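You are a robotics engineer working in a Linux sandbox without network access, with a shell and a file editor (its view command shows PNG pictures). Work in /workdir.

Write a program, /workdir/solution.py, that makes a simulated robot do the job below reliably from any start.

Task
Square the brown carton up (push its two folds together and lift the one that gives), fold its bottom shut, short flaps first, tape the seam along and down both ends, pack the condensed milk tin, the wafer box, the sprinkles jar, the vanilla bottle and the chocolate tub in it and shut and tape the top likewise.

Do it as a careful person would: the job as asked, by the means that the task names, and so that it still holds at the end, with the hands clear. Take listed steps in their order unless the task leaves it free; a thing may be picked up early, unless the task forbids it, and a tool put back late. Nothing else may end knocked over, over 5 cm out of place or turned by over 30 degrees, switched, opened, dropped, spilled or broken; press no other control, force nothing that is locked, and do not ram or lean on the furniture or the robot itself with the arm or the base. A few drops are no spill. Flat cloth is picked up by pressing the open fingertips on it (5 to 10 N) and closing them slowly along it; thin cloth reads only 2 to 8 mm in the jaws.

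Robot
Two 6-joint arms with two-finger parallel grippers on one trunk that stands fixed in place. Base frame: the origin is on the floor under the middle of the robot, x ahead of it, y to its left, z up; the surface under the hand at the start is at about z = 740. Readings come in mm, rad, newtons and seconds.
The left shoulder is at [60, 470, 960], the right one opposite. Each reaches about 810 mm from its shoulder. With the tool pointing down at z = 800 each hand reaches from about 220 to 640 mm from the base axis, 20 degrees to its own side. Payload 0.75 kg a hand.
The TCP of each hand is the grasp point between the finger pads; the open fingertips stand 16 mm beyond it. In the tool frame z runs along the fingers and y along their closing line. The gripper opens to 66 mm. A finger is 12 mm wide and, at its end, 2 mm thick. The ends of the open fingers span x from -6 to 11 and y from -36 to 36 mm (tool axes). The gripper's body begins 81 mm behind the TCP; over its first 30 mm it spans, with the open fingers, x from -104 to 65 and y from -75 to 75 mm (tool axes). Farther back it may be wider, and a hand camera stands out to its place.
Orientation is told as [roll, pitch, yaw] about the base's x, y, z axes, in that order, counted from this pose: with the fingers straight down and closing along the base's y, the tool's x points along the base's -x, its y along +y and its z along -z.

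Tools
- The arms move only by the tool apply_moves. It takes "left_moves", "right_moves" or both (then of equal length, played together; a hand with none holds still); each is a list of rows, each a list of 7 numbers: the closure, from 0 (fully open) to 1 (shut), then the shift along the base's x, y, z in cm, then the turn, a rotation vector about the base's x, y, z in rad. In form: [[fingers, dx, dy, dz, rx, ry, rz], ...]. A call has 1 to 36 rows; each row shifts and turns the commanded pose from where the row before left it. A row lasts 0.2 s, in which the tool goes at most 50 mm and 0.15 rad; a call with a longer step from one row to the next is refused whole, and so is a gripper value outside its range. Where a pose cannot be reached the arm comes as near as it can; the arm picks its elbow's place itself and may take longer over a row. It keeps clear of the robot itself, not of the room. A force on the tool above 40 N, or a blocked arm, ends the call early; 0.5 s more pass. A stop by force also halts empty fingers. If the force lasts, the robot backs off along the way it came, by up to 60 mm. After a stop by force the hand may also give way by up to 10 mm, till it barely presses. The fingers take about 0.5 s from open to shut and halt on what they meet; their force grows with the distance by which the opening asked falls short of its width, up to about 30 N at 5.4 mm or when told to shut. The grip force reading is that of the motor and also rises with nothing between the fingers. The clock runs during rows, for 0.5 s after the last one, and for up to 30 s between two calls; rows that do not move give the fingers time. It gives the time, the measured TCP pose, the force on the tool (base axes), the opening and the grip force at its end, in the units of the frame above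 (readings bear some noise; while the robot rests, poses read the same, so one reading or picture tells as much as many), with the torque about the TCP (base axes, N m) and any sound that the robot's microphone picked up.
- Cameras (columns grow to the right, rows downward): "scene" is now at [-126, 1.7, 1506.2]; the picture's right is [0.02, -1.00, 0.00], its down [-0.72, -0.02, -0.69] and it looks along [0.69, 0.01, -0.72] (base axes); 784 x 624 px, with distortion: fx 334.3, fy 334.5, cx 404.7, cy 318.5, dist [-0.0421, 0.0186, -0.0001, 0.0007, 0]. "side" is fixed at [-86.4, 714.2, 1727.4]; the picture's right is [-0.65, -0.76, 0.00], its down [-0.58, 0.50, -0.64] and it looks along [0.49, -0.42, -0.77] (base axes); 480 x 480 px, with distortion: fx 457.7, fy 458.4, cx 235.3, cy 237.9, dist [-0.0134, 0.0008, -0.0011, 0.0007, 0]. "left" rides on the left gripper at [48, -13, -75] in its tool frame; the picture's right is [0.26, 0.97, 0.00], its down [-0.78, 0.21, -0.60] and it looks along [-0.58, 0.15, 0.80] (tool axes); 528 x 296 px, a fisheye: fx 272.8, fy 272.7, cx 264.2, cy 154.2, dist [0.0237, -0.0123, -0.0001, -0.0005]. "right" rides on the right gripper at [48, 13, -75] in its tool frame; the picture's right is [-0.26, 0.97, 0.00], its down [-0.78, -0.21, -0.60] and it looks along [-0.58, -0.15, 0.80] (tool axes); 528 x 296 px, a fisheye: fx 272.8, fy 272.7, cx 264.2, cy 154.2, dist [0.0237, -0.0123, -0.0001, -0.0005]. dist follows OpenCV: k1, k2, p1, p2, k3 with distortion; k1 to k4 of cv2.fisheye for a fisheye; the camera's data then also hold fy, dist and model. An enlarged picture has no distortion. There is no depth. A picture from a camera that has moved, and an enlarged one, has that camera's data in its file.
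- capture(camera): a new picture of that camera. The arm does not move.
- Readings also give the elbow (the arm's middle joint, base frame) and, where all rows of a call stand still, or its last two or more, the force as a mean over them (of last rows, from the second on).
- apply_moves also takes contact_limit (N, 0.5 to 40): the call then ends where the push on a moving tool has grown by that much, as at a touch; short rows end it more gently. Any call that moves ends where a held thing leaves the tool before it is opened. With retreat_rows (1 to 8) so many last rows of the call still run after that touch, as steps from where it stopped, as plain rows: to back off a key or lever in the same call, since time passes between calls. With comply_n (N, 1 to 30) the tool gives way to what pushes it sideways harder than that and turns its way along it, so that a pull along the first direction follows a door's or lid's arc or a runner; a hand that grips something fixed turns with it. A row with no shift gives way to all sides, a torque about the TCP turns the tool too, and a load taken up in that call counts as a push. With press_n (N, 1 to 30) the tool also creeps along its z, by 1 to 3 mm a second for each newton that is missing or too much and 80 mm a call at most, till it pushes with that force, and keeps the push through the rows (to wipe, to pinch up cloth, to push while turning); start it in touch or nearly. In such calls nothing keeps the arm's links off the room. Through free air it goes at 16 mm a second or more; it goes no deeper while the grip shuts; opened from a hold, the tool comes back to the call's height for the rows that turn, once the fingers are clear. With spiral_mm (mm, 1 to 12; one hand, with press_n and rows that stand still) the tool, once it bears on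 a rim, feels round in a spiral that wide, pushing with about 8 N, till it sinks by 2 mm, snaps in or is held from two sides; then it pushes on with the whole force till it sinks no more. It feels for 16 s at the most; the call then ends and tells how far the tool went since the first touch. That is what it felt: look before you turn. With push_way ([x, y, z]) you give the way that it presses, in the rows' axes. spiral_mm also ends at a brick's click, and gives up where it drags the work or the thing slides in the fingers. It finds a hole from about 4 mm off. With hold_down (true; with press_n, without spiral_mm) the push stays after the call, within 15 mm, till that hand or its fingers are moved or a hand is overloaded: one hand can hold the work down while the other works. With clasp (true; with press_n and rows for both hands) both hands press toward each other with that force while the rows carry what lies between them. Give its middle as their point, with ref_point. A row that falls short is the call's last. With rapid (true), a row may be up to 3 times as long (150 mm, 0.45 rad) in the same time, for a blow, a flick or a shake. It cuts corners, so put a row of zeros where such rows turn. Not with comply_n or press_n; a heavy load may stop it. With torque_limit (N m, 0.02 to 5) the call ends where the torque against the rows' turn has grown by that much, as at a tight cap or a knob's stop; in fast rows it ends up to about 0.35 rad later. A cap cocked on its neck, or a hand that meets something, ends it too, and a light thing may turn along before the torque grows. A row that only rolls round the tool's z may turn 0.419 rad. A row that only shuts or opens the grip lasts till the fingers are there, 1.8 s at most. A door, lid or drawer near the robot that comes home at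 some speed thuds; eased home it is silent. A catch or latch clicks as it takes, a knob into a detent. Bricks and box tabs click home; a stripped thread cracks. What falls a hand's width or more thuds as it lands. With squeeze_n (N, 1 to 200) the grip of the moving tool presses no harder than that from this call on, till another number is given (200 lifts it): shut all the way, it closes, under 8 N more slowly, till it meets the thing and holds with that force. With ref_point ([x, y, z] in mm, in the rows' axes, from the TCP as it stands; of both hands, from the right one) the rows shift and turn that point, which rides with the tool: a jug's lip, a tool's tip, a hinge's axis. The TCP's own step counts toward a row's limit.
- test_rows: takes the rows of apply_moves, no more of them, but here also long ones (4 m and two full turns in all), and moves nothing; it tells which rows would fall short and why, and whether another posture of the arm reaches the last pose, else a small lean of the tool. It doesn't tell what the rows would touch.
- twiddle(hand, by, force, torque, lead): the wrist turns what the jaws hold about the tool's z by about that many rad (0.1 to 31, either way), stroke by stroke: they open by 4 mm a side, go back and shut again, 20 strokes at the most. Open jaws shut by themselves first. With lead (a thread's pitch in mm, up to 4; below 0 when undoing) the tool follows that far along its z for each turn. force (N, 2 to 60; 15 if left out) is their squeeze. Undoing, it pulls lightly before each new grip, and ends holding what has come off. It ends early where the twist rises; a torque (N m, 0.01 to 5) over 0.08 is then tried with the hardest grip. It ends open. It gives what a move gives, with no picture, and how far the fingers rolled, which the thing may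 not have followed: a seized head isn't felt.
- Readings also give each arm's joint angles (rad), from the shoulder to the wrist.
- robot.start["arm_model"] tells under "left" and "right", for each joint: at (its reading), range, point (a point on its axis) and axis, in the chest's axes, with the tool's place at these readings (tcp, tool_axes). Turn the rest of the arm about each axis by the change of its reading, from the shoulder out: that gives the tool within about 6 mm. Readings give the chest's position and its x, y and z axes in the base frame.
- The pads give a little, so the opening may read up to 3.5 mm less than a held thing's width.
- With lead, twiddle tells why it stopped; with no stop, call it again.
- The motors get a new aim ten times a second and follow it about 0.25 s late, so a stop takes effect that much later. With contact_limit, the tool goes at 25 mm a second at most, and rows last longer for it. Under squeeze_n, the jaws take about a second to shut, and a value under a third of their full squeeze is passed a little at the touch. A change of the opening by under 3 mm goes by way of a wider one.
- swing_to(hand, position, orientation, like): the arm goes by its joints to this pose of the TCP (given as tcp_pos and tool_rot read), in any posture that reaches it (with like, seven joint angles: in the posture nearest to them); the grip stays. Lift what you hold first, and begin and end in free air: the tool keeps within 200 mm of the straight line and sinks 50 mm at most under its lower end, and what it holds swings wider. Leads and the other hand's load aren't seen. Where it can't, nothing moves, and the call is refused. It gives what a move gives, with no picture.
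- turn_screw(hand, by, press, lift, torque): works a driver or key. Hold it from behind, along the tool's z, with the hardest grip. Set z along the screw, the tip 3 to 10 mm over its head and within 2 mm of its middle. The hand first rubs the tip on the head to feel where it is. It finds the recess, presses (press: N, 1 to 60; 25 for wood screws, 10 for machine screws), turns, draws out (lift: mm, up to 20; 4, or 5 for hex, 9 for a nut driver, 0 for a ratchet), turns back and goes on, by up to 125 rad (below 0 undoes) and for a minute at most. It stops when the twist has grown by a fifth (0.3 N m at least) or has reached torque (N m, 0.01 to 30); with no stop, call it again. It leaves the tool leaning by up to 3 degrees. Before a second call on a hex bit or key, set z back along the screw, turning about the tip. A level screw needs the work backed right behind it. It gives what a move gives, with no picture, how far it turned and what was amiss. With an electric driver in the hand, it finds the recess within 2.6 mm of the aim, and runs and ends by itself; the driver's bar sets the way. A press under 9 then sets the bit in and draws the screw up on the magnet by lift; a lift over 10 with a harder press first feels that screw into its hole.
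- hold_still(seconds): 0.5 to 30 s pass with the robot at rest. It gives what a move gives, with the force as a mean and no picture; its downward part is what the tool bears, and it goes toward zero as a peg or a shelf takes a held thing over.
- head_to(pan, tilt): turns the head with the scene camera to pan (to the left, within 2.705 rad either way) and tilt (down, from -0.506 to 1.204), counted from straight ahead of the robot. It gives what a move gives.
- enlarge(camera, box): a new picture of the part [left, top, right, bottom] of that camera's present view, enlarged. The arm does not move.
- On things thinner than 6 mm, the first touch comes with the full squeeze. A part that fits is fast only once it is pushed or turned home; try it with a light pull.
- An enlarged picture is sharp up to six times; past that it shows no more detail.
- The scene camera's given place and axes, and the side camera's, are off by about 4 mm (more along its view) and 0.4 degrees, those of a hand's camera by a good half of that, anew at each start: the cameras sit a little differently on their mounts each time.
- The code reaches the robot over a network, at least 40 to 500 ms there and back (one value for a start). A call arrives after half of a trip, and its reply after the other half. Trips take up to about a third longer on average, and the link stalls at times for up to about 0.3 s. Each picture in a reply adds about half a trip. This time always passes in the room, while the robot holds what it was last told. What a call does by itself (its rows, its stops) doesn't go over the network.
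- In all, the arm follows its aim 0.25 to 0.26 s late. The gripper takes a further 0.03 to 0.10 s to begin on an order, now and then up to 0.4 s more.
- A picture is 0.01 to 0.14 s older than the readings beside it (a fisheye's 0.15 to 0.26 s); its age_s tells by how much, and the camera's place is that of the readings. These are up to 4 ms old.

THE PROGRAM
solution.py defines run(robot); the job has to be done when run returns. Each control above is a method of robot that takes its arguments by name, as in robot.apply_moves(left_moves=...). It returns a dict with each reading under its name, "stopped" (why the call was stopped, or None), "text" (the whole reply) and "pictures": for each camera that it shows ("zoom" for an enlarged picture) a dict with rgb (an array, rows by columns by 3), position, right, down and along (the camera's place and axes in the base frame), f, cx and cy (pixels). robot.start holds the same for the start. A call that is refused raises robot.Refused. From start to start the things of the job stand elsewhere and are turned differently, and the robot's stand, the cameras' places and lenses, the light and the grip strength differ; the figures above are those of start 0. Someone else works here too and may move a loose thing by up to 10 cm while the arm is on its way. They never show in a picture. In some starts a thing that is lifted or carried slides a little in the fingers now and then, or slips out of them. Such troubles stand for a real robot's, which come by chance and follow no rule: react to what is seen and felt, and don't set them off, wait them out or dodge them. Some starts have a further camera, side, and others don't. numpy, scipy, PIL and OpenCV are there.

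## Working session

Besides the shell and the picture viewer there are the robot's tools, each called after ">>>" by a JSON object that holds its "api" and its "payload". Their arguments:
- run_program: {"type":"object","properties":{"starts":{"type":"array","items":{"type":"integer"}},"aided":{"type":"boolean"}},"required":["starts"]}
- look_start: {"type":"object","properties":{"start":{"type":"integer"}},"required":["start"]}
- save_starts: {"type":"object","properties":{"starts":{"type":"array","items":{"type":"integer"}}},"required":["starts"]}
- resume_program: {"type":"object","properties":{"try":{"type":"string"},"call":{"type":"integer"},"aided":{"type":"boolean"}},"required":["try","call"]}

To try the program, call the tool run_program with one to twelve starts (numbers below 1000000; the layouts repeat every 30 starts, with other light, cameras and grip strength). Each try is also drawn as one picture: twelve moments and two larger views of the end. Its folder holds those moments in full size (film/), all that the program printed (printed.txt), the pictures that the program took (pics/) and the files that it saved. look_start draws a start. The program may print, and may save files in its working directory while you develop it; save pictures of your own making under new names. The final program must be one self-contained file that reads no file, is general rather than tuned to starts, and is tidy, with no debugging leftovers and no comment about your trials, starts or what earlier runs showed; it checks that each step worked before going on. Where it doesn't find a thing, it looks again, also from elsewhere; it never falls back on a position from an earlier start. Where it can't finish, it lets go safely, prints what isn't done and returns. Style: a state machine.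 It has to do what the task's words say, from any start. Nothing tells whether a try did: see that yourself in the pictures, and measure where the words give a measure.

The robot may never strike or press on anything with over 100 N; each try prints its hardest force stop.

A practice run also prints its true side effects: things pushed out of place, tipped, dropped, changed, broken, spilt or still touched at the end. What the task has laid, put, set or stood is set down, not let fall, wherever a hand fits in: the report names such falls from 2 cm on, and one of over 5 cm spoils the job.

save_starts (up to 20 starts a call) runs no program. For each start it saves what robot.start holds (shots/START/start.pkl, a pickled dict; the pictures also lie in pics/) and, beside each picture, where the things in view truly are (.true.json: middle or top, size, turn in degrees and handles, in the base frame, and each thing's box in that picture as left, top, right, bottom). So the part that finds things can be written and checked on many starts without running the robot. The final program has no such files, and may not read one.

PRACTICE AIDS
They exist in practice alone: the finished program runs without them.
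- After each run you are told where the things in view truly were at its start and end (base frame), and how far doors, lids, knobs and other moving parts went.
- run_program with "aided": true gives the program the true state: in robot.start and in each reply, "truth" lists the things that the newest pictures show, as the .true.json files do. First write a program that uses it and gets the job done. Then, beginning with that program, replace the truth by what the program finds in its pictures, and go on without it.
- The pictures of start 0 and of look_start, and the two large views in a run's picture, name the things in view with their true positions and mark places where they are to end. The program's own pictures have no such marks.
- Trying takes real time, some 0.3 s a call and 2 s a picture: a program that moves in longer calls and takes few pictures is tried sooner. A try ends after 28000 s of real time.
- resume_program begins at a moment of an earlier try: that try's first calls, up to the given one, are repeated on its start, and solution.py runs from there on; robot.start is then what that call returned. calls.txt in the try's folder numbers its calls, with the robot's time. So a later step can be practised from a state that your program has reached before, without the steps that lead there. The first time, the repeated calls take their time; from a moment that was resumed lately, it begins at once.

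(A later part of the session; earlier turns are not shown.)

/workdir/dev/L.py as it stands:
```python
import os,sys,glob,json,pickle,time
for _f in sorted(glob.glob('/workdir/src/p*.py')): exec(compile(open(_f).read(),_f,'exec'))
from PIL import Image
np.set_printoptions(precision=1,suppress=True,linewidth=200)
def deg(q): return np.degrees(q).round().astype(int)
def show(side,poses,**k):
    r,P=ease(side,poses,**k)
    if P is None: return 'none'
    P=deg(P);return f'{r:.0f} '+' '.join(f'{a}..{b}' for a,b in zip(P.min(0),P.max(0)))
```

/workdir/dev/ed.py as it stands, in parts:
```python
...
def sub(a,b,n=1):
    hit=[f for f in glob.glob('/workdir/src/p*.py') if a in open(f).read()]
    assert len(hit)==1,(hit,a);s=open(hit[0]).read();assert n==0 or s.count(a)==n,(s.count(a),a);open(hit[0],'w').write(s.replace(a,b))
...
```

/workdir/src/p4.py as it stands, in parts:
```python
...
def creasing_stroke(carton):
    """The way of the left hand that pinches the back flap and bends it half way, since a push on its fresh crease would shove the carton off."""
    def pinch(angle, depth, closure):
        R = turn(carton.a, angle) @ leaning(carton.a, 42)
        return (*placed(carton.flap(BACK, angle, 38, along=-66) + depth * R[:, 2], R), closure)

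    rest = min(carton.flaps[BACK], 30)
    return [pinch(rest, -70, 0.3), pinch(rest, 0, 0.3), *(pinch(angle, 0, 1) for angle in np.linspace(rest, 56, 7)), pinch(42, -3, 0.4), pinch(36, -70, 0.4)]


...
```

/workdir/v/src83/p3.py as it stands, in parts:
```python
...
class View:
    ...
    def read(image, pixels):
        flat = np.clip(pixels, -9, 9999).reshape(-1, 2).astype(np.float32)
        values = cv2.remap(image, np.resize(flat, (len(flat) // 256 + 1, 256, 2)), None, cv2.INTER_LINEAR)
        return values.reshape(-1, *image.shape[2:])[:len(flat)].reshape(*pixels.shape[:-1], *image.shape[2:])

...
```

```bash
cd /workdir && cat src/p1.py; cat dev/wrap.py
```

```text
# ---------------------------------------------------------------- the arms

SHOULDER = {'left': np.array([60.0, 470.0, 960.0]), 'right': np.array([60.0, -470.0, 960.0])}
MIRROR = {'left': np.array([-1, 1, 1, -1, 1, -1.0]), 'right': np.ones(6)}
UPPER, FORE, HAND, CRANK = np.hypot(300, 60), 300.0, 200.0, np.arctan2(60, 300)

# The range of the joints. The elbow had best stay bent, since the friction of a stretched arm reads as a great force.
LOW = np.array([-3.054, -1.815, CRANK + 0.1, -3.054, -1.832, -3.054])
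HIGH = np.array([3.054, 1.221, 3.106, 3.054, 2.199, 3.054])
BENT = CRANK + 0.36

# How each shoulder sits on the trunk, as a shift and a tilt: as the robot takes it, and as the calibration finds it.
NOMINAL = np.zeros(3), np.eye(3)
SEAT = dict.fromkeys(SIDES, NOMINAL)

# How far each joint trails its command: by give (rad per N m) and by friction (rad, and rad per N m).
GIVE = np.array([0.0, 3.0, 1.7, 10.0, 6.0, 14.0]) * 1e-3
DRAG = np.array([3.0, 7.5, 7.0, 4.0, 5.0, 4.5]) * 1e-3
DRAG_BY_LOAD = np.array([0.0, 1.75, 0.7, 0.0, 0.0, 0.0]) * 1e-3

# The greatest torque (N m) that a shoulder lifts.
SHOULDER_TORQUE = 11.95

# The hand as balls (x, y, z, radius) in tool axes; a finger's y counts from its pad.
TIP, TIP_EDGE = np.array([4.0, 0.0, 16.0]), np.array([0.0, 0.0, 16.0])
PALM = np.array([[x, y, -88, 21] for x in (-16, 15) for y in (-58, -29, 0, 29, 58)]
                + [[-90, 0, -116, 30], [-52, 0, -112, 20], [0, 0, -135, 38], [0, 0, -190, 35]], float)
FINGER = np.array([[-11, 15, -48, 14], [16, 15, -48, 14], [-5, 10, -24, 9], [13, 10, -24, 9],
                   [0, 5, -6, 6], [10, 5, -6, 6], [2, 2, 8, 4], [8, 2, 8, 4], [5, 1, 14, 2]], float)
LENS = {'left': np.array([55.0, -14, -84, 14]), 'right': np.array([55.0, 14, -84, 14])}
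TRUNK = [Solid([-115, 0, 640], [300, 700, 200])] + [Solid(SHOULDER[s] - 40 * Z, [0, 0, 90], radius=85) for s in SIDES]


def forward(side, q, seat=None):
    """The tool's position and axes, the wrist and the elbow, for one posture or many."""
    q = np.moveaxis(np.degrees(q) * MIRROR[side], -1, 0)
    shift, tilt = seat or SEAT[side]
    R = tilt @ turn(Z, q[0]) @ turn(Y, q[1])
    elbow = SHOULDER[side] + shift + R @ [60, 0, 300]
    R = R @ turn(Y, q[2])
    wrist = elbow + FORE * R[..., 2]
    R = R @ turn(Z, q[3]) @ turn(Y, q[4]) @ turn(Z, q[5])
    return wrist + HAND * R[..., 2], R, wrist, elbow


def margin(q):
    """How far a posture is from the ends of the joints' range and from a stretched elbow."""
    slack = q[..., 2] - BENT
    return np.min([np.minimum(q - LOW, HIGH - q).min(-1), slack, 4 * slack], 0)


def postures(side, p, R):
    """The elbow-up joint angles that put the tool in a pose."""
    shift, seat = SEAT[side]
    w, R = (p - HAND * R[:, 2] - SHOULDER[side] - shift) @ seat, seat.T @ R
    if norm(w) > UPPER + FORE - 1:
        return []
    bend = np.arccos((w @ w - UPPER ** 2 - FORE ** 2) / (2 * UPPER * FORE))
    tilt = np.arctan2(np.hypot(w[0], w[1]), w[2]) - np.arctan2(FORE * np.sin(bend), UPPER + FORE * np.cos(bend))
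    arm = [np.arctan2(w[1], w[0]), tilt - CRANK, bend + CRANK]
    M = (turn(Z, bearing(w)) @ turn(Y, np.degrees(tilt + bend))).T @ R
    found = [np.array(arm + [np.arctan2(s * M[1, 2], s * M[0, 2]), s * np.arccos(np.clip(M[2, 2], -1, 1)),
                             np.arctan2(s * M[2, 1], -s * M[2, 0])]) * MIRROR[side] for s in (1, -1)]
    return [q for q in found if (LOW < q).all() and (q < HIGH).all()]


def posture(side, p, R, near):
    return min(postures(side, p, R), key=lambda q: np.abs(q - near).sum(), default=None)


def torques(side, q, loads=()):
    """Joint torques (N m) from the arm's weight and from loads (point in tool axes, force)."""
    m = MIRROR[side]
    p, R, wrist, elbow = forward(side, q)
    shoulder, pitch, fore = SHOULDER[side], turn(Z, np.degrees(q[0] * m[0])) @ Y, unit(wrist - elbow)
    axes = np.array([Z, pitch, pitch, fore, turn(fore, np.degrees(q[3] * m[3])) @ pitch, R[:, 2]]) * m[:, None]
    points = np.array([shoulder, shoulder, elbow, wrist, wrist, wrist])
    forces = [(wrist + R @ [-10, 0, 90], -8.8 * Z, 6), ((wrist + elbow) / 2, -8.8 * Z, 3), (0.3 * shoulder + 0.7 * elbow, -7.8 * Z, 2)]
    tau = np.zeros(6)
    for point, force, n in forces + [(p + R @ point, force, 6) for point, force in loads]:
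        tau[:n] += (np.cross(point - points[:n], force) * axes[:n]).sum(1) / 1000
    return tau


def hand_balls(side, opening):
    fingers = FINGER + [0, opening / 2, 0, 0]
    return np.vstack([PALM, LENS[side], fingers, fingers * [1, -1, 1, 1]])


def body(side, q, opening=66.0, held=()):
    """The hand, what it holds and the forearm as balls, for one posture or many."""
    p, R, wrist, elbow = forward(side, q)
    local = np.vstack([hand_balls(side, opening), *held])
    hand = p[..., None, :] + local[:, :3] @ np.swapaxes(R, -1, -2)
    fore = wrist[..., None, :] + np.linspace(0.15, 1, 7)[:, None] * (elbow - wrist)[..., None, :]
    return Balls(np.concatenate([hand, fore], -2), np.r_[local[:, 3], [35] * 7])


def trace(side, poses, q):
    """The postures along a stroke that begins in posture q; None if the arm cannot follow it."""
    path = [q]
    for a, b in zip(poses, poses[1:]):
        n = count(a, b, 40, 14)
        for k in range(1, n + 1):
            q = posture(side, *blend(a, b, k / n), path[-1])
            if q is None or np.abs(q - path[-1]).max() > 1.0:
                return None
            path.append(q)


def ease(side, poses, solids=(), opening=66.0):
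    """The room in mm (a radian of joint travel counts as 100) that the best postures leave along a stroke, and those postures."""
    best = -np.inf, None
    for q in postures(side, *poses[0][:2]):
        path = trace(side, poses, q)
        if path is not None:
            room = min(100 * margin(path).min(), 100 * (np.abs(path[:, 4]).min() - 0.12),
                       body(side, path, opening).clearance(TRUNK + list(solids)).min())
            if room > best[0]:
                best = room, path
            if room > 10:
                break
    return best


def easiest(side, strokes):
    """The first of some strokes that leaves an arm room enough, or else the one that leaves the most."""
    return max(strokes, key=lambda stroke: min(ease(side, stroke)[0], 10))


def glide(a, b, n):
    """n postures from a to b. The forearm and the hand roll only while the wrist is bent."""
    path = np.linspace(a, b, n)
    pace = np.clip((np.abs(path[1:, 4] + path[:-1, 4]) / 2 - 0.15) / 0.35, 0.01, 1)
    path[1:, 3::2] = a[3::2] + np.outer(np.cumsum(pace) / pace.sum(), (b - a)[3::2])
    return path


def placed(point, R, spot=TIP):
    """The tool pose that brings a spot of the hand to a point."""
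    return point - R @ spot, R


class Arm:
    """One arm: its calibration, what it bears, its goal and the command that leads there."""

    def __init__(self, side):
        self.side, SEAT[side] = side, NOMINAL
        self.offset = np.zeros(6)
        self.way = np.zeros(6)
        self.loads, self.held = [], []
        self.grip = 0.0
        self.q = self.command = None

    def calibrate(self, offset, seat):
        self.q, self.offset, SEAT[self.side] = self.q + offset - self.offset, offset, seat

    def steer(self, q):
        """The pose to command so that the soft joints come to stand at the true angles q."""
        self.way = np.clip(self.way + (q - self.q) / 0.004, -1, 1)
        tau = torques(self.side, q, self.loads)
        lag = GIVE * tau - self.way * (DRAG + DRAG_BY_LOAD * np.abs(tau))
        self.q = q
        return forward(self.side, q - self.offset - lag, NOMINAL)[:2]

    def row(self, p, R, grip):
        """The row that takes the command to this pose."""
        shift, spin = np.round((p - self.command[0]) / 10, 2), np.round(rotvec(R @ self.command[1].T), 3)
        self.command, self.grip = (self.command[0] + 10 * shift, rotation(spin) @ self.command[1]), grip
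        return [float(grip), *shift.tolist(), *spin.tolist()]

    def press(self, force):
        """From the next move on, bear down with the fingertips."""
        self.loads = [(TIP, force * Z)] if force else []


class Arms:
    """Both arms, moved through true tool poses."""

    def __init__(self, robot):
        self.robot = robot
        self.last = robot.start
        self.heard = ''  #D
        self.arm = {side: Arm(side) for side in SIDES}
        for side in SIDES:
            self.adopt(side)

    def __getitem__(self, side):
        return self.arm[side]

    def joints(self, side):
        return np.delete(self.last[side + '_joint angles'], 2) + self[side].offset

    def pose(self, side):
        return forward(side, self.joints(side))[:2]

    def goal(self, side):
        return forward(side, self[side].q)[:2]

    def opening(self, side):
        return self.last[side + '_opening']

    def body(self, side):
        return body(side, self.joints(side), self.opening(side), self[side].held)

    def adopt(self, side):
        """Take the measured pose for the commanded one."""
        R = Rotation.from_euler('xyz', self.last[side + '_tool_rot']).as_matrix() @ TOOL_DOWN
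        self[side].command, self[side].q = (np.array(self.last[side + '_tcp_pos'], float), R), self.joints(side)

    def swing(self, side, q):
        """Go to a posture by an absolute command, which the relative rows then count from; tells whether the robot did."""
        arm, before = self[side], self[side].q
        p, R = arm.steer(q)
        rpy = Rotation.from_matrix(R @ TOOL_DOWN).as_euler('xyz')
        try:
            self.last = self.robot.swing_to(hand=side, position=p.tolist(), orientation=rpy.tolist(),
                                            like=np.insert(q - arm.offset, 2, 0).tolist())
        except self.robot.Refused:
            print('   refused', side)  #D
            arm.q = before
            return False
        arm.command = p, R
        if self.last['stopped']:
            self.adopt(side)
            raise Trouble(self.last['stopped'])
        return True

    def settle(self):
        """Give both arms a known command that keeps them where they are."""
        for side in SIDES:
            self.adopt(side)
            with contextlib.suppress(Trouble):
                self.swing(side, np.clip(self[side].q, LOW + 0.05, HIGH - 0.05))

    def play(self, frames, rest=0, **options):
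        """Run through frames, each a dict of (posture, closure) by side."""
        sides = list(frames[0])
        steps = [{s: (*self[s].command, self[s].grip) for s in sides}]
        for frame in frames:
            old, new = steps[-1], {s: (*self[s].steer(q), grip) for s, (q, grip) in frame.items()}
            n = max(count(old[s], new[s], 49, 8.4) for s in sides)
            steps += [{s: (*blend(old[s], new[s], (k + 1) / n), new[s][2]) for s in sides} for k in range(n)]
        steps += [steps[-1]] * rest
        for first in range(1, len(steps), 36):
            rows = {s + '_moves': [self[s].row(*step[s]) for step in steps[first:first + 36]] for s in sides}
            self.last = self.robot.apply_moves(**rows, **options)
            lines = self.last['text'].split('\n')
            self.heard += ' '.join(line for line in lines if 'heard' in line)  #D
            why = self.last['stopped'] or next((line for line in lines if 'out of reach' in line), None)
            if why:
                print('   why', why[60:330])  #D
                raise Trouble(why)
        for s in sides:
            if np.abs(self.joints(s) - self[s].q).max() > 1:
                self[s].q = self.joints(s)

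    def move(self, left=None, right=None, speed=150.0, spin=35.0, rest=0, **options):
        """Go straight through way points (position, axes[, closure]) of one hand or, in step, of both. None keeps a part as it is."""
        paths = {s: w if isinstance(w, list) else [w] for s, w in zip(SIDES, (left, right)) if w is not None}
        frames = [{s: (self[s].q, self[s].grip) for s in paths}]
        for i in range(max(map(len, paths.values()))):
            legs = {}
            for s, path in paths.items():
                a, w = forward(s, frames[-1][s][0]), path[min(i, len(path) - 1)]
                b = a[0] if w[0] is None else np.asarray(w[0], float), a[1] if w[1] is None else w[1]
                legs[s] = a, b, w[2] if len(w) > 2 else frames[-1][s][1]
            n = max(count(a, b, 0.2 * speed, 0.2 * spin) for a, b, _ in legs.values())
            for k in range(1, n + 1):
                frames.append({s: (posture(s, *blend(a, b, k / n), frames[-1][s][0]), grip) for s, (a, b, grip) in legs.items()})
                for s in paths:
                    if frames[-1][s][0] is None or np.abs(frames[-1][s][0] - frames[-2][s][0]).max() > 2:
                        raise Trouble(f'the {s} hand cannot reach {np.round(legs[s][1][0])}')
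        self.play(frames[1:], rest, **options)

    def shift(self, left=None, right=None, **options):
        self.move(**{s: (self.goal(s)[0] + by, None) for s, by in zip(SIDES, (left, right)) if by is not None}, **options)

    def route(self, side, start, goal, solids, safe=22.0):
        """Postures between which the arm can go straight in joint space without touching anything."""
        held, nodes = self[side].held, []
        for q in (start, goal):
            p, R = forward(side, q)[:2]
            inward = unit((SHOULDER[side] - p) * LEVEL)
            aside = 60 * Z + 45 * heading(np.arange(0, 360, 60))
            for step in (50 * Z, 130 * Z + 30 * inward, -60 * R[:, 2], 100 * Z - 100 * R[:, 2], 150 * Z + 150 * inward, *aside):
                nodes.append(posture(side, p + step, R, q))
        spread = np.random.default_rng(0).uniform(-1, 1, (80, 6)) * [0.6, 0.5, 0.5, 0.4, 0.5, 0.5] - [0, 0.4, 0, 0, 0, 0]
        nodes += [q for q in np.linspace(start, goal, 80) + spread if abs(q[4]) > 0.4]
        nodes = np.array([start, goal] + [q for q in nodes if q is not None and margin(q) > 0.06])
        centres = body(side, nodes, 66, held).centres[:, ::4]
        length = norm(centres[:, None] - centres).max(-1) + 40 * norm(nodes[:, None] - nodes) + 30
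        opening = max(self.opening(side), 66 * (1 - self[side].grip))

        def room(path):
            balls = body(side, path, opening, held)
            return np.array([balls.clearance([solid]) for solid in solids]), balls.centres[:, ::4]

        def clear(path):
            have, where = room(path)
            allowed = [at_ends[:, k, None] - 2 + 0.1 * np.maximum(norm(where - centres[k]).max(-1) - 30, 0) for k in (0, 1)]
            return (have >= np.minimum(np.minimum(*allowed), safe)).all(0)

        at_ends = room(nodes[:2])[0]
        length[:, ~clear(nodes)] = np.inf
        checked = set()
        for _ in range(400):
            before = dijkstra(length, indices=0, return_predecessors=True)[1]
            if before[1] < 0:
                break
            way = [1]
            while way[0]:
                way.insert(0, before[way[0]])
            for i, j in zip(way, way[1:]):
                if (i, j) not in checked and not clear(glide(nodes[i], nodes[j], int(length[i, j] / 15))).all():
                    length[i, j] = length[j, i] = np.inf
                    break
                checked.add((i, j))
            else:
                return nodes[way]
        if safe > 3:
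            return self.route(side, start, goal, solids, safe / 3)
        raise Blocked(f'the {side} arm finds no free way')

    def travel(self, side, goal, solids, grip=None, speed=260.0):
        """Take one arm to a posture through free air; where the wrist passes through straight, it swings by its joints."""
        arm = self[side]
        way = self.route(side, arm.q, goal, TRUNK + list(solids) + [self.body(OTHER[side])])
        track = []
        for a, b in zip(way, way[1:]):
            n = max(count(forward(side, a), forward(side, b), 0.17 * speed, 7.4), int(np.abs(b - a).max() / 0.2) + 1)
            track += list(glide(a, b, n + 1)[1:])
        grip = arm.grip if grip is None else grip
        frames = [{side: (q, max(grip, arm.grip))} for q in track[:-1]] + [{side: (goal, grip)}]
        while frames:
            bends = np.array([frame[side][0][4] for frame in frames]) * np.sign(arm.q[4])
            if bends.min() >= 0:
                return self.play(frames)
            across = np.argmax(bends < 0)
            before = max(np.flatnonzero(bends[:across] > 0.2) + 1, default=0)
            after = across + min(np.flatnonzero(np.abs(bends[across:]) > 0.2), default=len(frames) - 1 - across)
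            if before:
                self.play(frames[:before])
            if not self.swing(side, frames[after][side][0]):
                self.play(frames[before:after + 1])
                if np.abs(self.joints(side) - frames[after][side][0]).max() > 0.5:
                    raise Trouble(f'the {side} wrist did not turn over')
            frames = frames[after:]


# ======== dev wrapper
import json,pickle,time,base64,traceback,io,os
from PIL import Image
np.set_printoptions(precision=1,suppress=True,linewidth=200)
TB=[];TR={};NS=[0];RESUME=None;STOP=();SNAP=();START=None;VERB=();CUR=['']
def truth(r):
    T={t['name'].replace('brown carton ',''):t for t in r.get('truth') or []};TR.update(T);return T
def true_carton(T,e):
    up=e.far_flaps>45;W=['left','right','front','back'] if up else ['left','right','back','front'];end=['top','bottom'] if up else ['bottom','top']
    names=[w+' wall' if w!='front' else 'brown carton' for w in W]+[f'{w} {x} flap' for x in end for w in W]
    fl=[T[n]['now'] if n in T else a for n,a in zip(names[4:8],e.flaps)]
    th=T['left wall']['now'] if 'left wall' in T else 180-T['back wall']['now'] if 'back wall' in T else T['right wall']['now'] if 'right wall' in T else None
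    th=e.corner if th is None else 180-th if up else th
    mk=lambda x:Carton(e.centre+x[:3],rotation(x[3:]/100)@e.axes,th,fl,e.far_flaps)
    f=least_squares(lambda x:np.concatenate([s.centre-T[n]['centre'] for s,n in zip(mk(x).solids(),names) if n in T]+[x*.01]),np.zeros(6),loss='soft_l1')
    c=mk(f.x);c.tilt=np.degrees(norm(f.x[3:5]/100));return c
def true_good(T,n):
    t=T[n];g=Good(n,t['centre'],turn(Z,t.get('yaw',0)));g.tilt=t['tilt'];return g
def true_gun(T):
    g=T['green tape gun'];return Gun(*(np.array(g['centre'])-turn(Z,g['yaw'])@[-141.5,50.5,0])[:2],g['yaw'])
def cs(c): return f"C{I(c.centre)} y{c.yaw:.0f} th{c.corner:.0f} f{I(c.flaps)}"+(f" t{c.tilt:.0f}" if getattr(c,'tilt',0)>2 else '')
def snap(J,tag,at=None,size=200):
    at=np.array([450,0,780.]) if not J.carton else J.carton.centre if at is None else np.array(at,float)
    Image.fromarray(J.eyes.zoom(corners(at-[size,size,50],at+[size,size,120])).rgb).save(f'a{NS[0]:02d}_{tag}.jpg',quality=90);NS[0]+=1
class _P(pickle.Pickler):
    def persistent_id(s,o):
        if o is s.robot: return 'robot'
        if isinstance(o,type) and globals().get(o.__name__) is o and o.__module__==Job.__module__: return o.__name__
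class _U(pickle.Unpickler):
    def persistent_load(s,n): return s.robot if n=='robot' else globals()[n]
def dump(o,robot,f):
    with open(f,'wb') as h: p=_P(h,2);p.robot=robot;p.dump(o)
def undump(b,robot):
    u=_U(io.BytesIO(b));u.robot=robot;return u.load()
GA=[np.zeros(3),0.];FIX=False;NL=[0]
Room.__getstate__=lambda s:dict(height=s.height.astype(np.float16),elbow_room=s.elbow_room.astype(np.float16))
def _rs(s,d):
    s.height,s.elbow_room=d['height'].astype(float),d['elbow_room'].astype(float);s.field=s.CELL*(ndimage.distance_transform_edt(s.CELL*np.arange(70)>=s.height[...,None]).astype(np.float32)-.5)
Room.__setstate__=_rs
def mine(p): return turn(Z,GA[1])@p+GA[0]
def I(v): return '['+' '.join(str(int(round(x))) for x in v)+']'
_sv=Eyes.survey
def _survey(E,shots):
    r=_sv(E,shots)
    if all(n in TR for n in GOODS):
        P=[(true_good(TR,n).centre,g.centre) for n,g in r[2].items()]+[(true_gun(TR).at(Gun.ROLL),r[1].at(Gun.ROLL))]*3*('green tape gun' in TR)
        x=least_squares(lambda x:np.concatenate([(turn(Z,x[2])@a-b)[:2]+x[:2] for a,b in P]+[[x[2]]]),np.zeros(3),loss='cauchy').x;GA[:]=x*LEVEL,x[2]
        print('   survey miss',I([norm(mine(a)-b) for a,b in P[:6]]))
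    return r
Eyes.survey=_survey
_fc=fit_carton
def fit_carton(S,e,reach,corners,play):
    r,c=_fc(S,e,reach,corners,play);T=truth(CUR[1].arms.last);t=None
    if 'brown carton' in T or 'back wall' in T:
        t0=true_carton(T,c);t=Carton(c.centre,c.axes,t0.corner,t0.flaps,e.far_flaps).moved([*mine(t0.centre)[:2],t0.yaw+GA[1]])
        if e.c[2]<.5: t.centre[2]=Carton.lying(0,0,0,t.corner).centre[2]
        d=np.r_[c.pose-t.pose,c.corner-t.corner];df=(c.flaps-t.flaps)*(np.array(play)>0);df[:2]*=t.flaps[2]<30;bad=norm(d[:2])>5 or abs(d[2])>3 or abs(d[3])>4 or abs(df).max()>9 or r<.15
        if bad or CUR[0] in VERB: print(f'   look{NL[0]}',f'{r:.2f}',I(d),I(df),'!'*int(bad))
    dump(([(s.view,s.screens) for s in S],e,reach,list(corners),play,t,t and t0,CUR[0]),None if 0 else CUR[1].arms.robot,f'look{NL[0]:02d}.pkl');NL[0]+=1
    return (1,t) if t and bad and FIX else (r,c)
def log(*a): print(*a,file=open('log.txt','a'))
_hs=Eyes.hand_sight
def _hs2(E,side,*a):
    s=_hs(E,side,*a)
    if CUR[0] not in('survey','search'):
        J=CUR[1];dump((s.view,s.screens,side,E.arms.pose(side),E.arms.opening(side),dict(TR),CUR[0],J.carton,J.gun,J.goods,J.packed,J.carried,GA,sys._getframe(2).f_code.co_name),E.robot,f'hand{NH[0]:02d}.pkl');NH[0]+=1
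    return s
Eyes.hand_sight=_hs2;NH=[0];import sys
_ah=Eyes.at_hand
def _at(E,side,g,*a):
    s=_ah(E,side,g,*a);T=truth(E.arms.last)
    if g.name in TR and (not s or norm(s.centre-mine(TR[g.name]['centre']))>3): print('   at_hand',NH[0]-1,s and I(s.centre-mine(TR[g.name]['centre'])),I(g.centre-mine(TR[g.name]['centre'])))
    return s
Eyes.at_hand=_at
def things(J,T):
    o=[];A=J.arms
    for n in GOODS:
        g={**J.goods,**J.packed}.get(n)
        if n in T and g:
            c=mine(T[n]['centre']);side=[s for s in SIDES if A[s].held]
            if J.carried and J.carried[0].name==n and side:
                p,R=A.pose(side[0]);o.append(f"{n.split()[-1]}@{I((c-p)@R+J.carried[1].point@J.carried[1].axes)}t{T[n]['tilt']:.0f}")
            elif norm(c-g.centre)>4 or T[n]['tilt']>4: o.append(f"{n.split()[-1]}{I(c-g.centre)}t{T[n]['tilt']:.0f}")
    g=T.get('green tape gun')
    if g and J.gun:
        if A['right'].held and not J.carried:
            p,R=A.pose('right');o.append('gun@'+I(Gun.hold(52)@((mine(g['centre'])-p)@R)+Gun.HANDLE-[-141.5,50.5,0]))
        elif norm(mine(g['centre'])-J.gun.at([-141.5,50.5,0]))>6: o.append('gun'+I(mine(g['centre'])-J.gun.at([-141.5,50.5,0]))+f"t{g['tilt']:.0f}")
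    return o
_play=Arms.play
def _lp(A,frames,*a,**k):
    try: _play(A,frames,*a,**k)
    finally:
        T=truth(A.last);J=CUR[1]
        if J.carton:
            s=cs(true_carton(T,J.carton)) if T and CUR[0] not in('make_room',) else ''
            log(f"{A.last['clock']:.0f}",CUR[0],*[f"{x[0]}:e{I(A.pose(x)[0]-A.goal(x)[0])} o{A.opening(x):.0f}" for x in frames[0]],s,*things(J,T),*[l[l.index('heard')+6:][:40] for l in A.last['text'].split('\n') if 'heard' in l and 'rip' not in l])
Arms.play=_lp
def run(robot):
    if RESUME:
        import zlib
        J,name,se,GA[:]=undump(zlib.decompress(base64.b64decode(RESUME)),robot);SEAT.update(se);J.arms.last=robot.start;state=getattr(J,START or name)
    else: J=Job(robot);state=J.survey
    CUR[1:]=[J];truth(robot.start);n=0;seen={};bad=0
    try:
        while state:
            name=CUR[0]=state.__name__;last=J.arms.last;t=last['clock'];seen[name]=seen.get(name,0)+1
            J.arms.last=None;dump((J,name,SEAT,GA),robot,f'm{n:02d}_{name}_{t:.1f}.pkl');J.arms.last=last
            if (name in STOP and n) or seen[name]>(24 if name=='pack' else 10 if name in('make_room','slide','spread','raise_flaps','check_tape') else 5): break
            t0=time.process_time()
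            try: state=state()
            except Trouble as e:
                bad+=1
                TB.append(str(e))
                if bad>7 or TB.count(str(e))>2: raise
                print('   TROUBLE',name,str(e)[:100],*things(J,truth(J.arms.last)));snap(J,'trouble');state=J.recover
            T=truth(J.arms.last)
            print(n,name,f"t{J.arms.last['clock']:.0f}",cs(true_carton(T,J.carton)) if T and name not in('make_room','take_gun','pack') else '',*things(J,T));n+=1
            if name in SNAP: snap(J,name)
    except Exception:
        print('FAIL',CUR[0],traceback.format_exc()[-330:]);snap(J,'fail')
    print(' '*2500)

_an=Eyes.anywhere;NG=[0]
def _an2(E,name,shots,carton,others):
    v=E.strips();sc=carton.solids()+others
    dump(([(s.view,s.screens) for s in [E.head_sight(x,sc) for x in v]+[E.hand_sight(*x,sc) for x in shots]],name,carton,others,dict(TR),GA),E.robot,f'any{NG[0]:02d}.pkl');NG[0]+=1
    return _an(E,name,shots,carton,others)
Eyes.anywhere=_an2
_hg=Eyes.held_gun
def _hg2(E,side):
    h=_hg(E,side);g=[x for x in things(CUR[1],truth(E.arms.last)) if 'gun@' in x];print('',*g,end='')
    if g and not h and side=='right' and int(g[0][:-1].split()[-1])>-9: print(' FALSE ALARM');return CUR[1].hold
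    return h
Eyes.held_gun=_hg2
Eyes.__getstate__=lambda s:{**s.__dict__,'first_views':[]}
```

```bash
cd /workdir && cat dev/S.py dev/dry.py dev/ed.py dev/pr; ls runs | tail -30
```

```text
exec(open('/workdir/dev/L.py').read())
exec(open('/workdir/dev/wrap.py').read().split('_sv=Eyes')[0])
def mv(d):
    v=View.__new__(View);v.__dict__.update(d);return v
SS=(1,2,4,8,9,13,15,18,19,21,23,29)
def load(s):
    D=pickle.load(open(f'/workdir/runs/064_start{s}/survey.pkl','rb'))
    D['native']=mv(D['native']);D['scene']=[mv(d) for d in D['scene']];D['wrist']=[(a,q,mv(d)) for a,q,d in D['wrist']];return D
def sheet(ims,cols,f='/workdir/v/a.jpg',w=None):
    ims=[np.asarray(i) for i in ims];ims=[np.dstack([i]*3) if i.ndim==2 else i for i in ims];ims=[np.clip(i,0,255).astype(np.uint8) for i in ims]
    if w: ims=[cv2.resize(i,(w,int(i.shape[0]*w/i.shape[1])),interpolation=cv2.INTER_AREA) for i in ims]
    H,W=max(i.shape[0] for i in ims),max(i.shape[1] for i in ims);R=(len(ims)+cols-1)//cols;o=np.zeros((R*H,cols*W,3),np.uint8)
    for k,i in enumerate(ims): o[k//cols*H:k//cols*H+i.shape[0],k%cols*W:k%cols*W+i.shape[1]]=i
    Image.fromarray(o).save(f,quality=90)
def loadc(s):
    D=load(s);m,o,se,sh=pickle.load(open(f'/workdir/v/cal{s}.pkl','rb'))
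    R=D['native'].axes;SEAT.update(se)
    D['scene']=[v.carried((D['native'].place,R),(D['native'].moved(m['scene']).place,D['native'].moved(m['scene']).axes)) for v in D['scene']]
    D['wrist']=[(a,q+o[a],v.moved(m[a]).carried(forward(a,q,NOMINAL),forward(a,q+o[a]))) for a,q,v in D['wrist']]
    return D
def sights(D):
    rest=[body(s,postures(s,REST[s],TOOL_DOWN)[0]) for s in SIDES]
    return [Sight(v,rest+TRUNK[:1]) for v in D['scene']],[Sight(v,[fingers(a,q,66)]) for a,q,v in D['wrist']]
def fingers(side,q,opening):
    p,R=forward(side,q)[:2];l=hand_balls(side,opening)[len(PALM)+1:];return Balls(p+l[:,:3]@R.T,l[:,3])
def dots(v,P,im=None,k=2,col=(0,255,0)):
    im=cv2.resize(v.rgb,None,fx=k,fy=k,interpolation=cv2.INTER_CUBIC) if im is None else im
    for p in (v.project(P)+.5)*k-.5: cv2.circle(im,tuple(np.clip(p,-99,9999).round().astype(int).tolist()),1,col,-1)
    return im
def cdots(S,c,im=None,k=2,col=(0,0,255)):
    e,_,b=board_edges(c);return dots(S.view,e[S.shows(e[:,0],b),0],im,k,col)

def rdir(a):
    a=str(a).split('_');return glob.glob(f'/workdir/runs/{int(a[0]):03d}_'+(f'start{a[1]}' if a[1:] else '*'))[0]
def mark(r,k):
    J,name,se,GA[:]=undump(open(sorted(glob.glob(rdir(r)+'/m[0-9]*.pkl'))[k],'rb').read(),None);SEAT.update(se);return J
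def looks(r): return [undump(open(f,'rb').read(),None) for f in sorted(glob.glob(rdir(r)+'/look*.pkl'))]
def hands(r):
    K='view screens side pose opening T state carton gun goods packed carried GA fn'.split()
    return [dict(zip(K,undump(open(f,'rb').read(),None)),f=f) for f in sorted(glob.glob(rdir(r)+'/hand*.pkl'))]
def pic(f):
    d=json.load(open(f.rsplit('.',1)[0]+'.json'));d['rgb']=np.array(Image.open(f).convert('RGB'));return View(d)
def strips(d):
    fs=sorted(glob.glob(d+'/pics/*zoom*.[pj][np]g'))[:4];SEAT.update(dict.fromkeys(SIDES,NOMINAL))
    rest=[body(s,postures(s,REST[s],TOOL_DOWN)[0]) for s in SIDES]
    return [Sight(pic(f),rest+TRUNK[:1]) for f in fs] if len(fs)==4 else None
def reading(s,f):
    """side and joint readings that belong to a hand picture of a final-form run (needs save_starts)"""
    side='left' if 'left' in os.path.basename(f) else 'right';st=pickle.load(open(f'/workdir/shots/{s}/start.pkl','rb'))
    p0,R0=forward(side,np.delete(st[side+'_joint angles'],2),NOMINAL)[:2];v0=View(st['pictures'][side]);v=pic(f)
    A0,A=(x.axes if abs(np.array(st['pictures'][side]['along'])@v0.axes[:,2]-1)<1e-3 else x.axes.T for x in (v0,v))
    R=A@A0.T@R0;p=v.place-A@A0.T@(v0.place-p0);keep=SEAT[side];SEAT[side]=NOMINAL;q=postures(side,p,R);SEAT[side]=keep
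    return side,q,v
exec(open('/workdir/dev/S.py').read())
GIVE*=0;DRAG*=0;DRAG_BY_LOAD*=0
class Dry:
    class Refused(Exception):pass
    def __init__(s):
        s.q={k:postures(k,REST[k]+50,TOOL_DOWN)[0] for k in SIDES};s.o={k:66 for k in SIDES};s.t=0;s.start=s.read()
    def read(s):
        d=dict(stopped=None,text='',clock=s.t)
        for k in SIDES:
            p,R=forward(k,s.q[k])[:2];d.update({k+'_joint angles':np.insert(s.q[k],2,0),k+'_tcp_pos':p,k+'_tool_rot':Rotation.from_matrix(R@TOOL_DOWN).as_euler('xyz'),k+'_opening':s.o[k]})
        return d
    def swing_to(s,hand,position,orientation,like): s.q[hand]=np.delete(like,2);return s.read()
M={};W={}
def play(A,frames,rest=0,**o):
    r=A.robot;r.t+=.2*(len(frames)+rest)+.8
    for f in frames:
        for k,(q,g) in f.items():
            M['jump']=min(M.get('jump',0),-np.degrees(np.abs(q-r.q[k]).max()));r.q[k]=A[k].q=q;A[k].grip=g;r.o[k]=66*(1-g)
            if g==1:
                p=forward(k,q)[0]
                for x in J.goods.values():
                    if norm(x.centre-p)<40: A[k].w=x.kind.width
                if J.gun and norm(J.gun.at(Gun.HANDLE)-p)<9: A[k].w=22
                r.o[k]=getattr(A[k],'w',0) or 2.5*(NAME=='stand')
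            else: A[k].w=0
        b={k:body(k,r.q[k],r.o[k],A[k].held) for k in SIDES}
        v=dict(hands=b['left'].clearance([b['right']]),trunk=min(x.clearance(TRUNK) for x in b.values()),lim=min(np.degrees(margin(q)) for q in r.q.values()))
        for k in f:
            w=[((Gun.WEIGHT_AT-Gun.HANDLE)@Gun.hold(52),-3.7*Z)] if A[k].held and not J.carried else [(TIP,-1*Z)] if A[k].held else A[k].loads
            v['tau'+k[0]]=10*(12-abs(torques(k,r.q[k],w)[1]))
        if J.goods and NAME not in('pack','make_room','fetch'): v['goods']=min(x.clearance([g.solid() for g in J.goods.values()]) for x in b.values())
        if J.carton: v['room']=min(x.clearance([J.eyes.room]) for x in b.values())
        if sys._getframe(1).f_code.co_name=='move': v['sing']=min(np.degrees(abs(r.q[k][4])) for k in f)
        for k in v:
            if v[k]<M.get(k,999): M[k]=v[k];W[k]=f"{sys._getframe(2).f_lineno}:{[id(x) for x in frames].index(id(f))}/{len(frames)}"
    A.last=r.read();A.heard='rip'
    if NAME=='square' and 'push' in open('/workdir/src/p5.py').readlines()[sys._getframe(2).f_lineno-1]: A.last['right_joint angles'][0]-=.06
Arms.play=play;Eyes.in_hand=lambda *a:True;Eyes.held_gun=lambda s,a:HOLD or J.hold;HOLD=None;Eyes.tape_from_head=Eyes.tape_from_hand=lambda *a:True;Eyes.in_carton=lambda s,g:g
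def dry(start,verb):
    global J,NAME
    def sv(s,shots): s.room=pickle.load(open(f'/workdir/v/room{start}.pkl','rb'));f=pickle.load(open(f'/workdir/v/f{start}.pkl','rb'));return f[0].moved(f[0].pose) if hasattr(f[0],'pose') else Carton(f[0].centre,f[0].axes,f[0].corner),f[1],{n:Good(n,g.centre,g.axes) for n,g in f[2].items()}
    Eyes.survey=sv;Eyes.aim=Eyes.shot=lambda *a:0;Eyes.carton=lambda s,e,*a:e.folded({2:90,3:90}) if NAME in('put_gun_back','hold_long_flaps') else e;Eyes.goods=Eyes.gun_at_hand=Eyes.gun=lambda s,g,*a:g;Eyes.at_hand=lambda s,a,g:g
    J=Job(Dry());state=J.survey;out=[];T0=time.time()
    globals()['print']=lambda *a,**k:out.append(f'{a[1][0]}-{a[2].split()[-1]}{a[3]}') if 'take' in a[0] else 0
    try:
      for _ in range(46):
        if not state: break
        NAME=state.__name__;M.clear();t0=time.time();state=state()
        w=[f'{k}{v:.0f}'+f'@{W.get(k)}'*verb for k,v in M.items() if (v<(12 if k!='jump' else -20) if verb else k in('room','goods','trunk','hands') and v<2 and 'gun' not in NAME or k=='sing' and v<12 or k=='lim' and v<2.5 or 'tau' in k and v<7 and NAME not in('pack','make_room'))]
        if w or verb: out.append(NAME+(f' t{J.arms.robot.t:.0f} cpu{time.time()-t0:.0f} '*verb)+'('+' '.join(w)+')'+'\n'*verb)
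        if NAME=='flip': out.append('|')
    except Trouble as e: out.append(f'FAIL {NAME} {e}')
    del globals()['print'];print(start,*out,f't{J.arms.robot.t:.0f} cpu{time.time()-T0:.0f}',flush=True)
if __name__=='__main__':
    for s in sys.argv[1:]: dry(int(s),len(sys.argv)==2)
import glob
def sub(a,b,n=1):
    hit=[f for f in glob.glob('/workdir/src/p*.py') if a in open(f).read()]
    assert len(hit)==1,(hit,a);s=open(hit[0]).read();assert n==0 or s.count(a)==n,(s.count(a),a);open(hit[0],'w').write(s.replace(a,b))
def between(a,b,new):
    hit=[f for f in glob.glob('/workdir/src/p*.py') if a in open(f).read()]
    assert len(hit)==1,(hit,a);s=open(hit[0]).read();assert s.count(a)==1,a;i=s.index(a);j=s.index(b,i+1) if b else len(s);open(hit[0],'w').write(s[:i]+new+s[j:])
#!/bin/bash
# pr run pattern starts...
r=$(printf %03d $1); p=$2; shift 2
for d in ${@:-$(ls -d /workdir/runs/${r}_* | sed 's/.*start//' | sort -n)}; do echo "== $d"; grep -v '^ *$' /workdir/runs/${r}_start$d/printed.txt | grep -E "$p" | sed 's/  */ /g' | cut -c1-200; done
077_start101
077_start102
077_start106
077_start114
077_start115
077_start80
077_start88
077_start93
077_start95
077_start96
077_start97
078_start0
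079_start80
079_start95
079_start97
080_start97
081_start97
082_start97
083_start120
083_start121
083_start122
083_start123
083_start124
083_start125
083_start126
083_start127
083_start128
083_start129
083_start130
083_start131
```

```bash
cd /workdir && cat > /tmp/e.py <<'E'
exec(open('/workdir/dev/ed.py').read())
sub("np.linspace(rest, 56, 7)), pinch(42, -3, 0.4), pinch(36, -70, 0.4)]","np.linspace(rest, 46, 6)), pinch(34, -3, 0.4), pinch(30, -70, 0.4)]")
E
python3 /tmp/e.py; dev/mk "STOP=('check_tape',)" 79_97 9; for r in 080 081 082; do echo == $r; grep fold_long runs/${r}_start97/log.txt | cut -c1-150 | head -24; done
```

```text
079_start97 m09_fold_short_flaps_254.4.pkl ['116', '254.4', 's']
== 080
== 081
== 082
271 fold_long_flaps l:e[1 1 1] o66 C[403 -148 871] y-47 th87 f[100 100 -1 -2]
273 fold_long_flaps l:e[2 1 1] o66 C[403 -148 871] y-47 th87 f[100 100 -1 -2]
277 fold_long_flaps l:e[7 2 10] o66 C[398 -153 871] y-45 th87 f[100 100 74 -2]
279 fold_long_flaps l:e[1 0 -1] o66 C[398 -153 871] y-45 th87 f[100 100 89 -2]
281 fold_long_flaps r:e[1 1 1] o66 C[399 -152 871] y-45 th87 f[90 90 90 -1]
284 fold_long_flaps r:e[0 1 1] o66 C[399 -152 871] y-45 th87 f[90 90 90 -1]
288 fold_long_flaps r:e[0 2 5] o66 C[407 -144 871] y-45 th87 f[90 90 90 90]
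291 fold_long_flaps l:e[1 -1 5] o66 r:e[-1 0 -1] o66 C[406 -146 871] y-45 th87 f[89 89 52 46]
```

>>> {"api": "resume_program", "payload": {"try": "079_start97", "call": 117, "aided": true}}

```text
start 97: the program ran to its end; ended at 317 s after 34 calls; force stops 0; side effects: none; picture: runs/085_start97/film.png
truly, at the start (base frame, mm): brown carton middle [433.0, -59.0, 742.0], turned -84.0 degrees; condensed milk tin middle [519.0, 123.0, 773.0], turned 105.0 degrees; brown carton inside top [384.0, -64.0, 818.0], turned -84.0 degrees; wafer box middle [693.0, 228.0, 780.0], turned -158.0 degrees; sprinkles jar middle [655.0, 116.0, 777.0], turned -99.0 degrees; vanilla bottle middle [369.0, 152.0, 781.0], turned 160.0 degrees; chocolate tub middle [541.0, 204.0, 767.0], turned 15.0 degrees; brown carton front bottom flap middle [340.0, -69.0, 742.0], turned to 0.0 degrees (shut 90.0, open 0.0); brown carton left bottom flap middle [341.0, -43.0, 748.0], turned to 0.0 degrees (shut 90.0, open 0.0); brown carton back bottom flap middle [356.0, -218.0, 751.0], turned to 0.0 degrees (shut 90.0, open 0.0); brown carton right bottom flap middle [362.0, -242.0, 744.0], turned to -0.0 degrees (shut 90.0, open 0.0); brown carton left wall middle [430.0, -34.0, 748.0], turned to 2.0 degrees (shut 90.0, open 0.0); brown carton back wall middle [449.0, -208.0, 751.0], turned to 178.0 degrees (shut 90.0, open 0.0); coil spring middle [423.0, 276.0, 762.0], turned -90.0 degrees; avocado wedge middle [332.0, 306.0, 756.0], turned -84.0 degrees; lock knob middle [477.0, 276.0, 761.0], turned -90.0 degrees
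truly, at the end (base frame, mm): brown carton middle [347.0, -198.0, 871.0], turned -46.0 degrees; condensed milk tin middle [519.0, 123.0, 773.0], turned 105.0 degrees; wafer box middle [693.0, 228.0, 780.0], turned -158.0 degrees; sprinkles jar middle [655.0, 116.0, 777.0], turned -99.0 degrees; vanilla bottle middle [276.0, 112.0, 781.0], turned 160.0 degrees; chocolate tub middle [541.0, 204.0, 767.0], turned 15.0 degrees; brown carton front bottom flap middle [367.0, -179.0, 953.0], turned to 46.6 degrees (shut 90.0, open 0.0); brown carton back bottom flap middle [441.0, -118.0, 950.0], turned to 52.7 degrees (shut 90.0, open 0.0); brown carton left bottom flap middle [360.0, -102.0, 924.0], turned to 88.6 degrees (shut 90.0, open 0.0); brown carton back wall middle [463.0, -97.0, 871.0], turned to 92.6 degrees (shut 90.0, open 0.0); brown carton right bottom flap middle [450.0, -192.0, 924.0], turned to 88.8 degrees (shut 90.0, open 0.0); brown carton left wall middle [335.0, -73.0, 871.0], turned to 87.4 degrees (shut 90.0, open 0.0); brown carton right wall middle [475.0, -221.0, 871.0], turned to 87.4 degrees (shut 90.0, open 0.0); brown carton front top flap middle [348.0, -197.0, 778.0], turned to 1.5 degrees (shut 90.0, open 0.0); brown carton back top flap middle [462.0, -97.0, 778.0], turned to 0.4 degrees (shut 90.0, open 0.0); brown carton left top flap middle [334.0, -73.0, 782.0], turned to -1.0 degrees (shut 90.0, open 0.0)
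truly, parts that move: brown carton front bottom flap turns from 90 (shut) to 0 (open) degrees: 0 at the start, -1.9 to 90.4 on the way, 46.6 at the end; brown carton left bottom flap turns from 90 (shut) to 0 (open) degrees: 0 at the start, 0 to 101.4 on the way, 88.6 at the end; brown carton back bottom flap turns from 90 (shut) to 0 (open) degrees: 0 at the start, -1.5 to 90.6 on the way, 52.7 at the end; brown carton right bottom flap turns from 90 (shut) to 0 (open) degrees: -0 at the start, -0 to 101.4 on the way, 88.8 at the end; brown carton left wall turns from 90 (shut) to 0 (open) degrees: 2 at the start, 2 to 87.4 on the way, 87.4 at the end; brown carton back wall turns from 90 (shut) to 0 (open) degrees: 178 at the start, 92.6 to 178 on the way, 92.6 at the end; brown carton right wall turns from 90 (shut) to 0 (open) degrees: 87 at the start, 87 to 87.4 on the way, 87.4 at the end; brown carton right top flap turns from 90 (shut) to 0 (open) degrees: 0.4 at the start, 0.3 to 0.4 on the way, 0.3 at the end
```

```bash
cd /workdir; cat runs/085_start97/log.txt | cut -c1-150 | head -34
```

```text
256 fold_short_flaps r:e[0 -1 -1] o66 C[405 -144 871] y-47 th87 f[49 74 -1 -1]
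258 fold_short_flaps l:e[0 1 -1] o66 C[405 -144 871] y-47 th87 f[49 74 -1 -1]
260 fold_short_flaps l:e[2 0 1] o66 r:e[0 0 -1] o66 C[405 -144 871] y-47 th87 f[49 74 -1 -1]
262 fold_short_flaps l:e[1 -1 10] o66 r:e[2 -1 0] o66 C[406 -146 871] y-46 th87 f[78 74 -1 -2]
265 fold_short_flaps r:e[3 0 4] o66 C[404 -148 871] y-47 th87 f[96 96 -1 -2]
268 fold_short_flaps l:e[1 1 -1] o66 C[404 -148 871] y-47 th87 f[99 99 -1 -2]
271 fold_long_flaps l:e[1 -1 -1] o46 C[404 -148 871] y-47 th87 f[99 99 -1 -2]
273 fold_long_flaps l:e[-1 -1 0] o46 C[403 -148 871] y-47 th87 f[100 100 -1 -2]
275 fold_long_flaps l:e[1 -2 0] o2 C[403 -148 871] y-47 th87 f[100 100 -2 -2]
276 fold_long_flaps l:e[1 0 0] o2 C[403 -148 872] y-47 th87 f[100 100 6 -2]
278 fold_long_flaps l:e[2 1 -1] o2 C[403 -148 871] y-47 th87 f[100 100 14 -2]
279 fold_long_flaps l:e[2 1 0] o3 C[403 -148 871] y-47 th87 f[100 100 24 -2]
280 fold_long_flaps l:e[2 0 1] o3 C[403 -148 871] y-47 th87 f[100 100 33 -2]
282 fold_long_flaps l:e[2 0 1] o3 C[403 -148 871] y-47 th87 f[100 100 43 -2]
284 fold_long_flaps l:e[-1 -1 2] o40 C[403 -149 871] y-47 th87 f[101 101 19 -2]
286 fold_long_flaps l:e[-1 0 0] o40 C[403 -149 871] y-47 th87 f[101 101 19 -2]
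290 fold_long_flaps l:e[2 -2 -2] o66 C[403 -149 871] y-47 th87 f[101 101 19 -2]
292 fold_long_flaps l:e[0 0 -2] o66 C[403 -149 871] y-47 th87 f[101 101 19 -2]
293 fold_long_flaps l:e[1 1 -3] o66 C[403 -149 871] y-47 th87 f[101 101 19 -1]
295 fold_long_flaps l:e[0 1 -5] o66 C[403 -149 871] y-47 th87 f[101 101 19 -1]
296 fold_long_flaps l:e[4 4 -3] o65 C[403 -149 871] y-47 th87 f[101 101 25 -1]
297 fold_long_flaps l:e[8 5 1] o65 C[402 -149 871] y-47 th87 f[101 101 35 -1]
299 fold_long_flaps l:e[11 6 5] o65 C[402 -149 871] y-47 th87 f[101 101 45 -1]
300 fold_long_flaps l:e[9 4 7] o65 C[402 -149 871] y-47 th87 f[101 101 63 -1]
302 fold_long_flaps l:e[3 1 6] o66 C[402 -149 871] y-47 th87 f[101 101 81 -1]
303 fold_long_flaps l:e[0 1 -1] o66 C[402 -149 871] y-47 th87 f[101 101 91 -1]
305 fold_long_flaps r:e[0 1 -1] o66 C[402 -149 871] y-47 th87 f[99 100 91 -1]
308 fold_long_flaps r:e[0 0 -1] o66 C[402 -149 871] y-47 th87 f[96 97 90 -1]
312 fold_long_flaps r:e[2 2 5] o66 C[407 -144 871] y-47 th87 f[92 94 90 90]
316 fold_long_flaps l:e[0 -1 5] o66 r:e[1 1 -1] o66 C[405 -147 871] y-46 th87 f[89 89 53 47]
```

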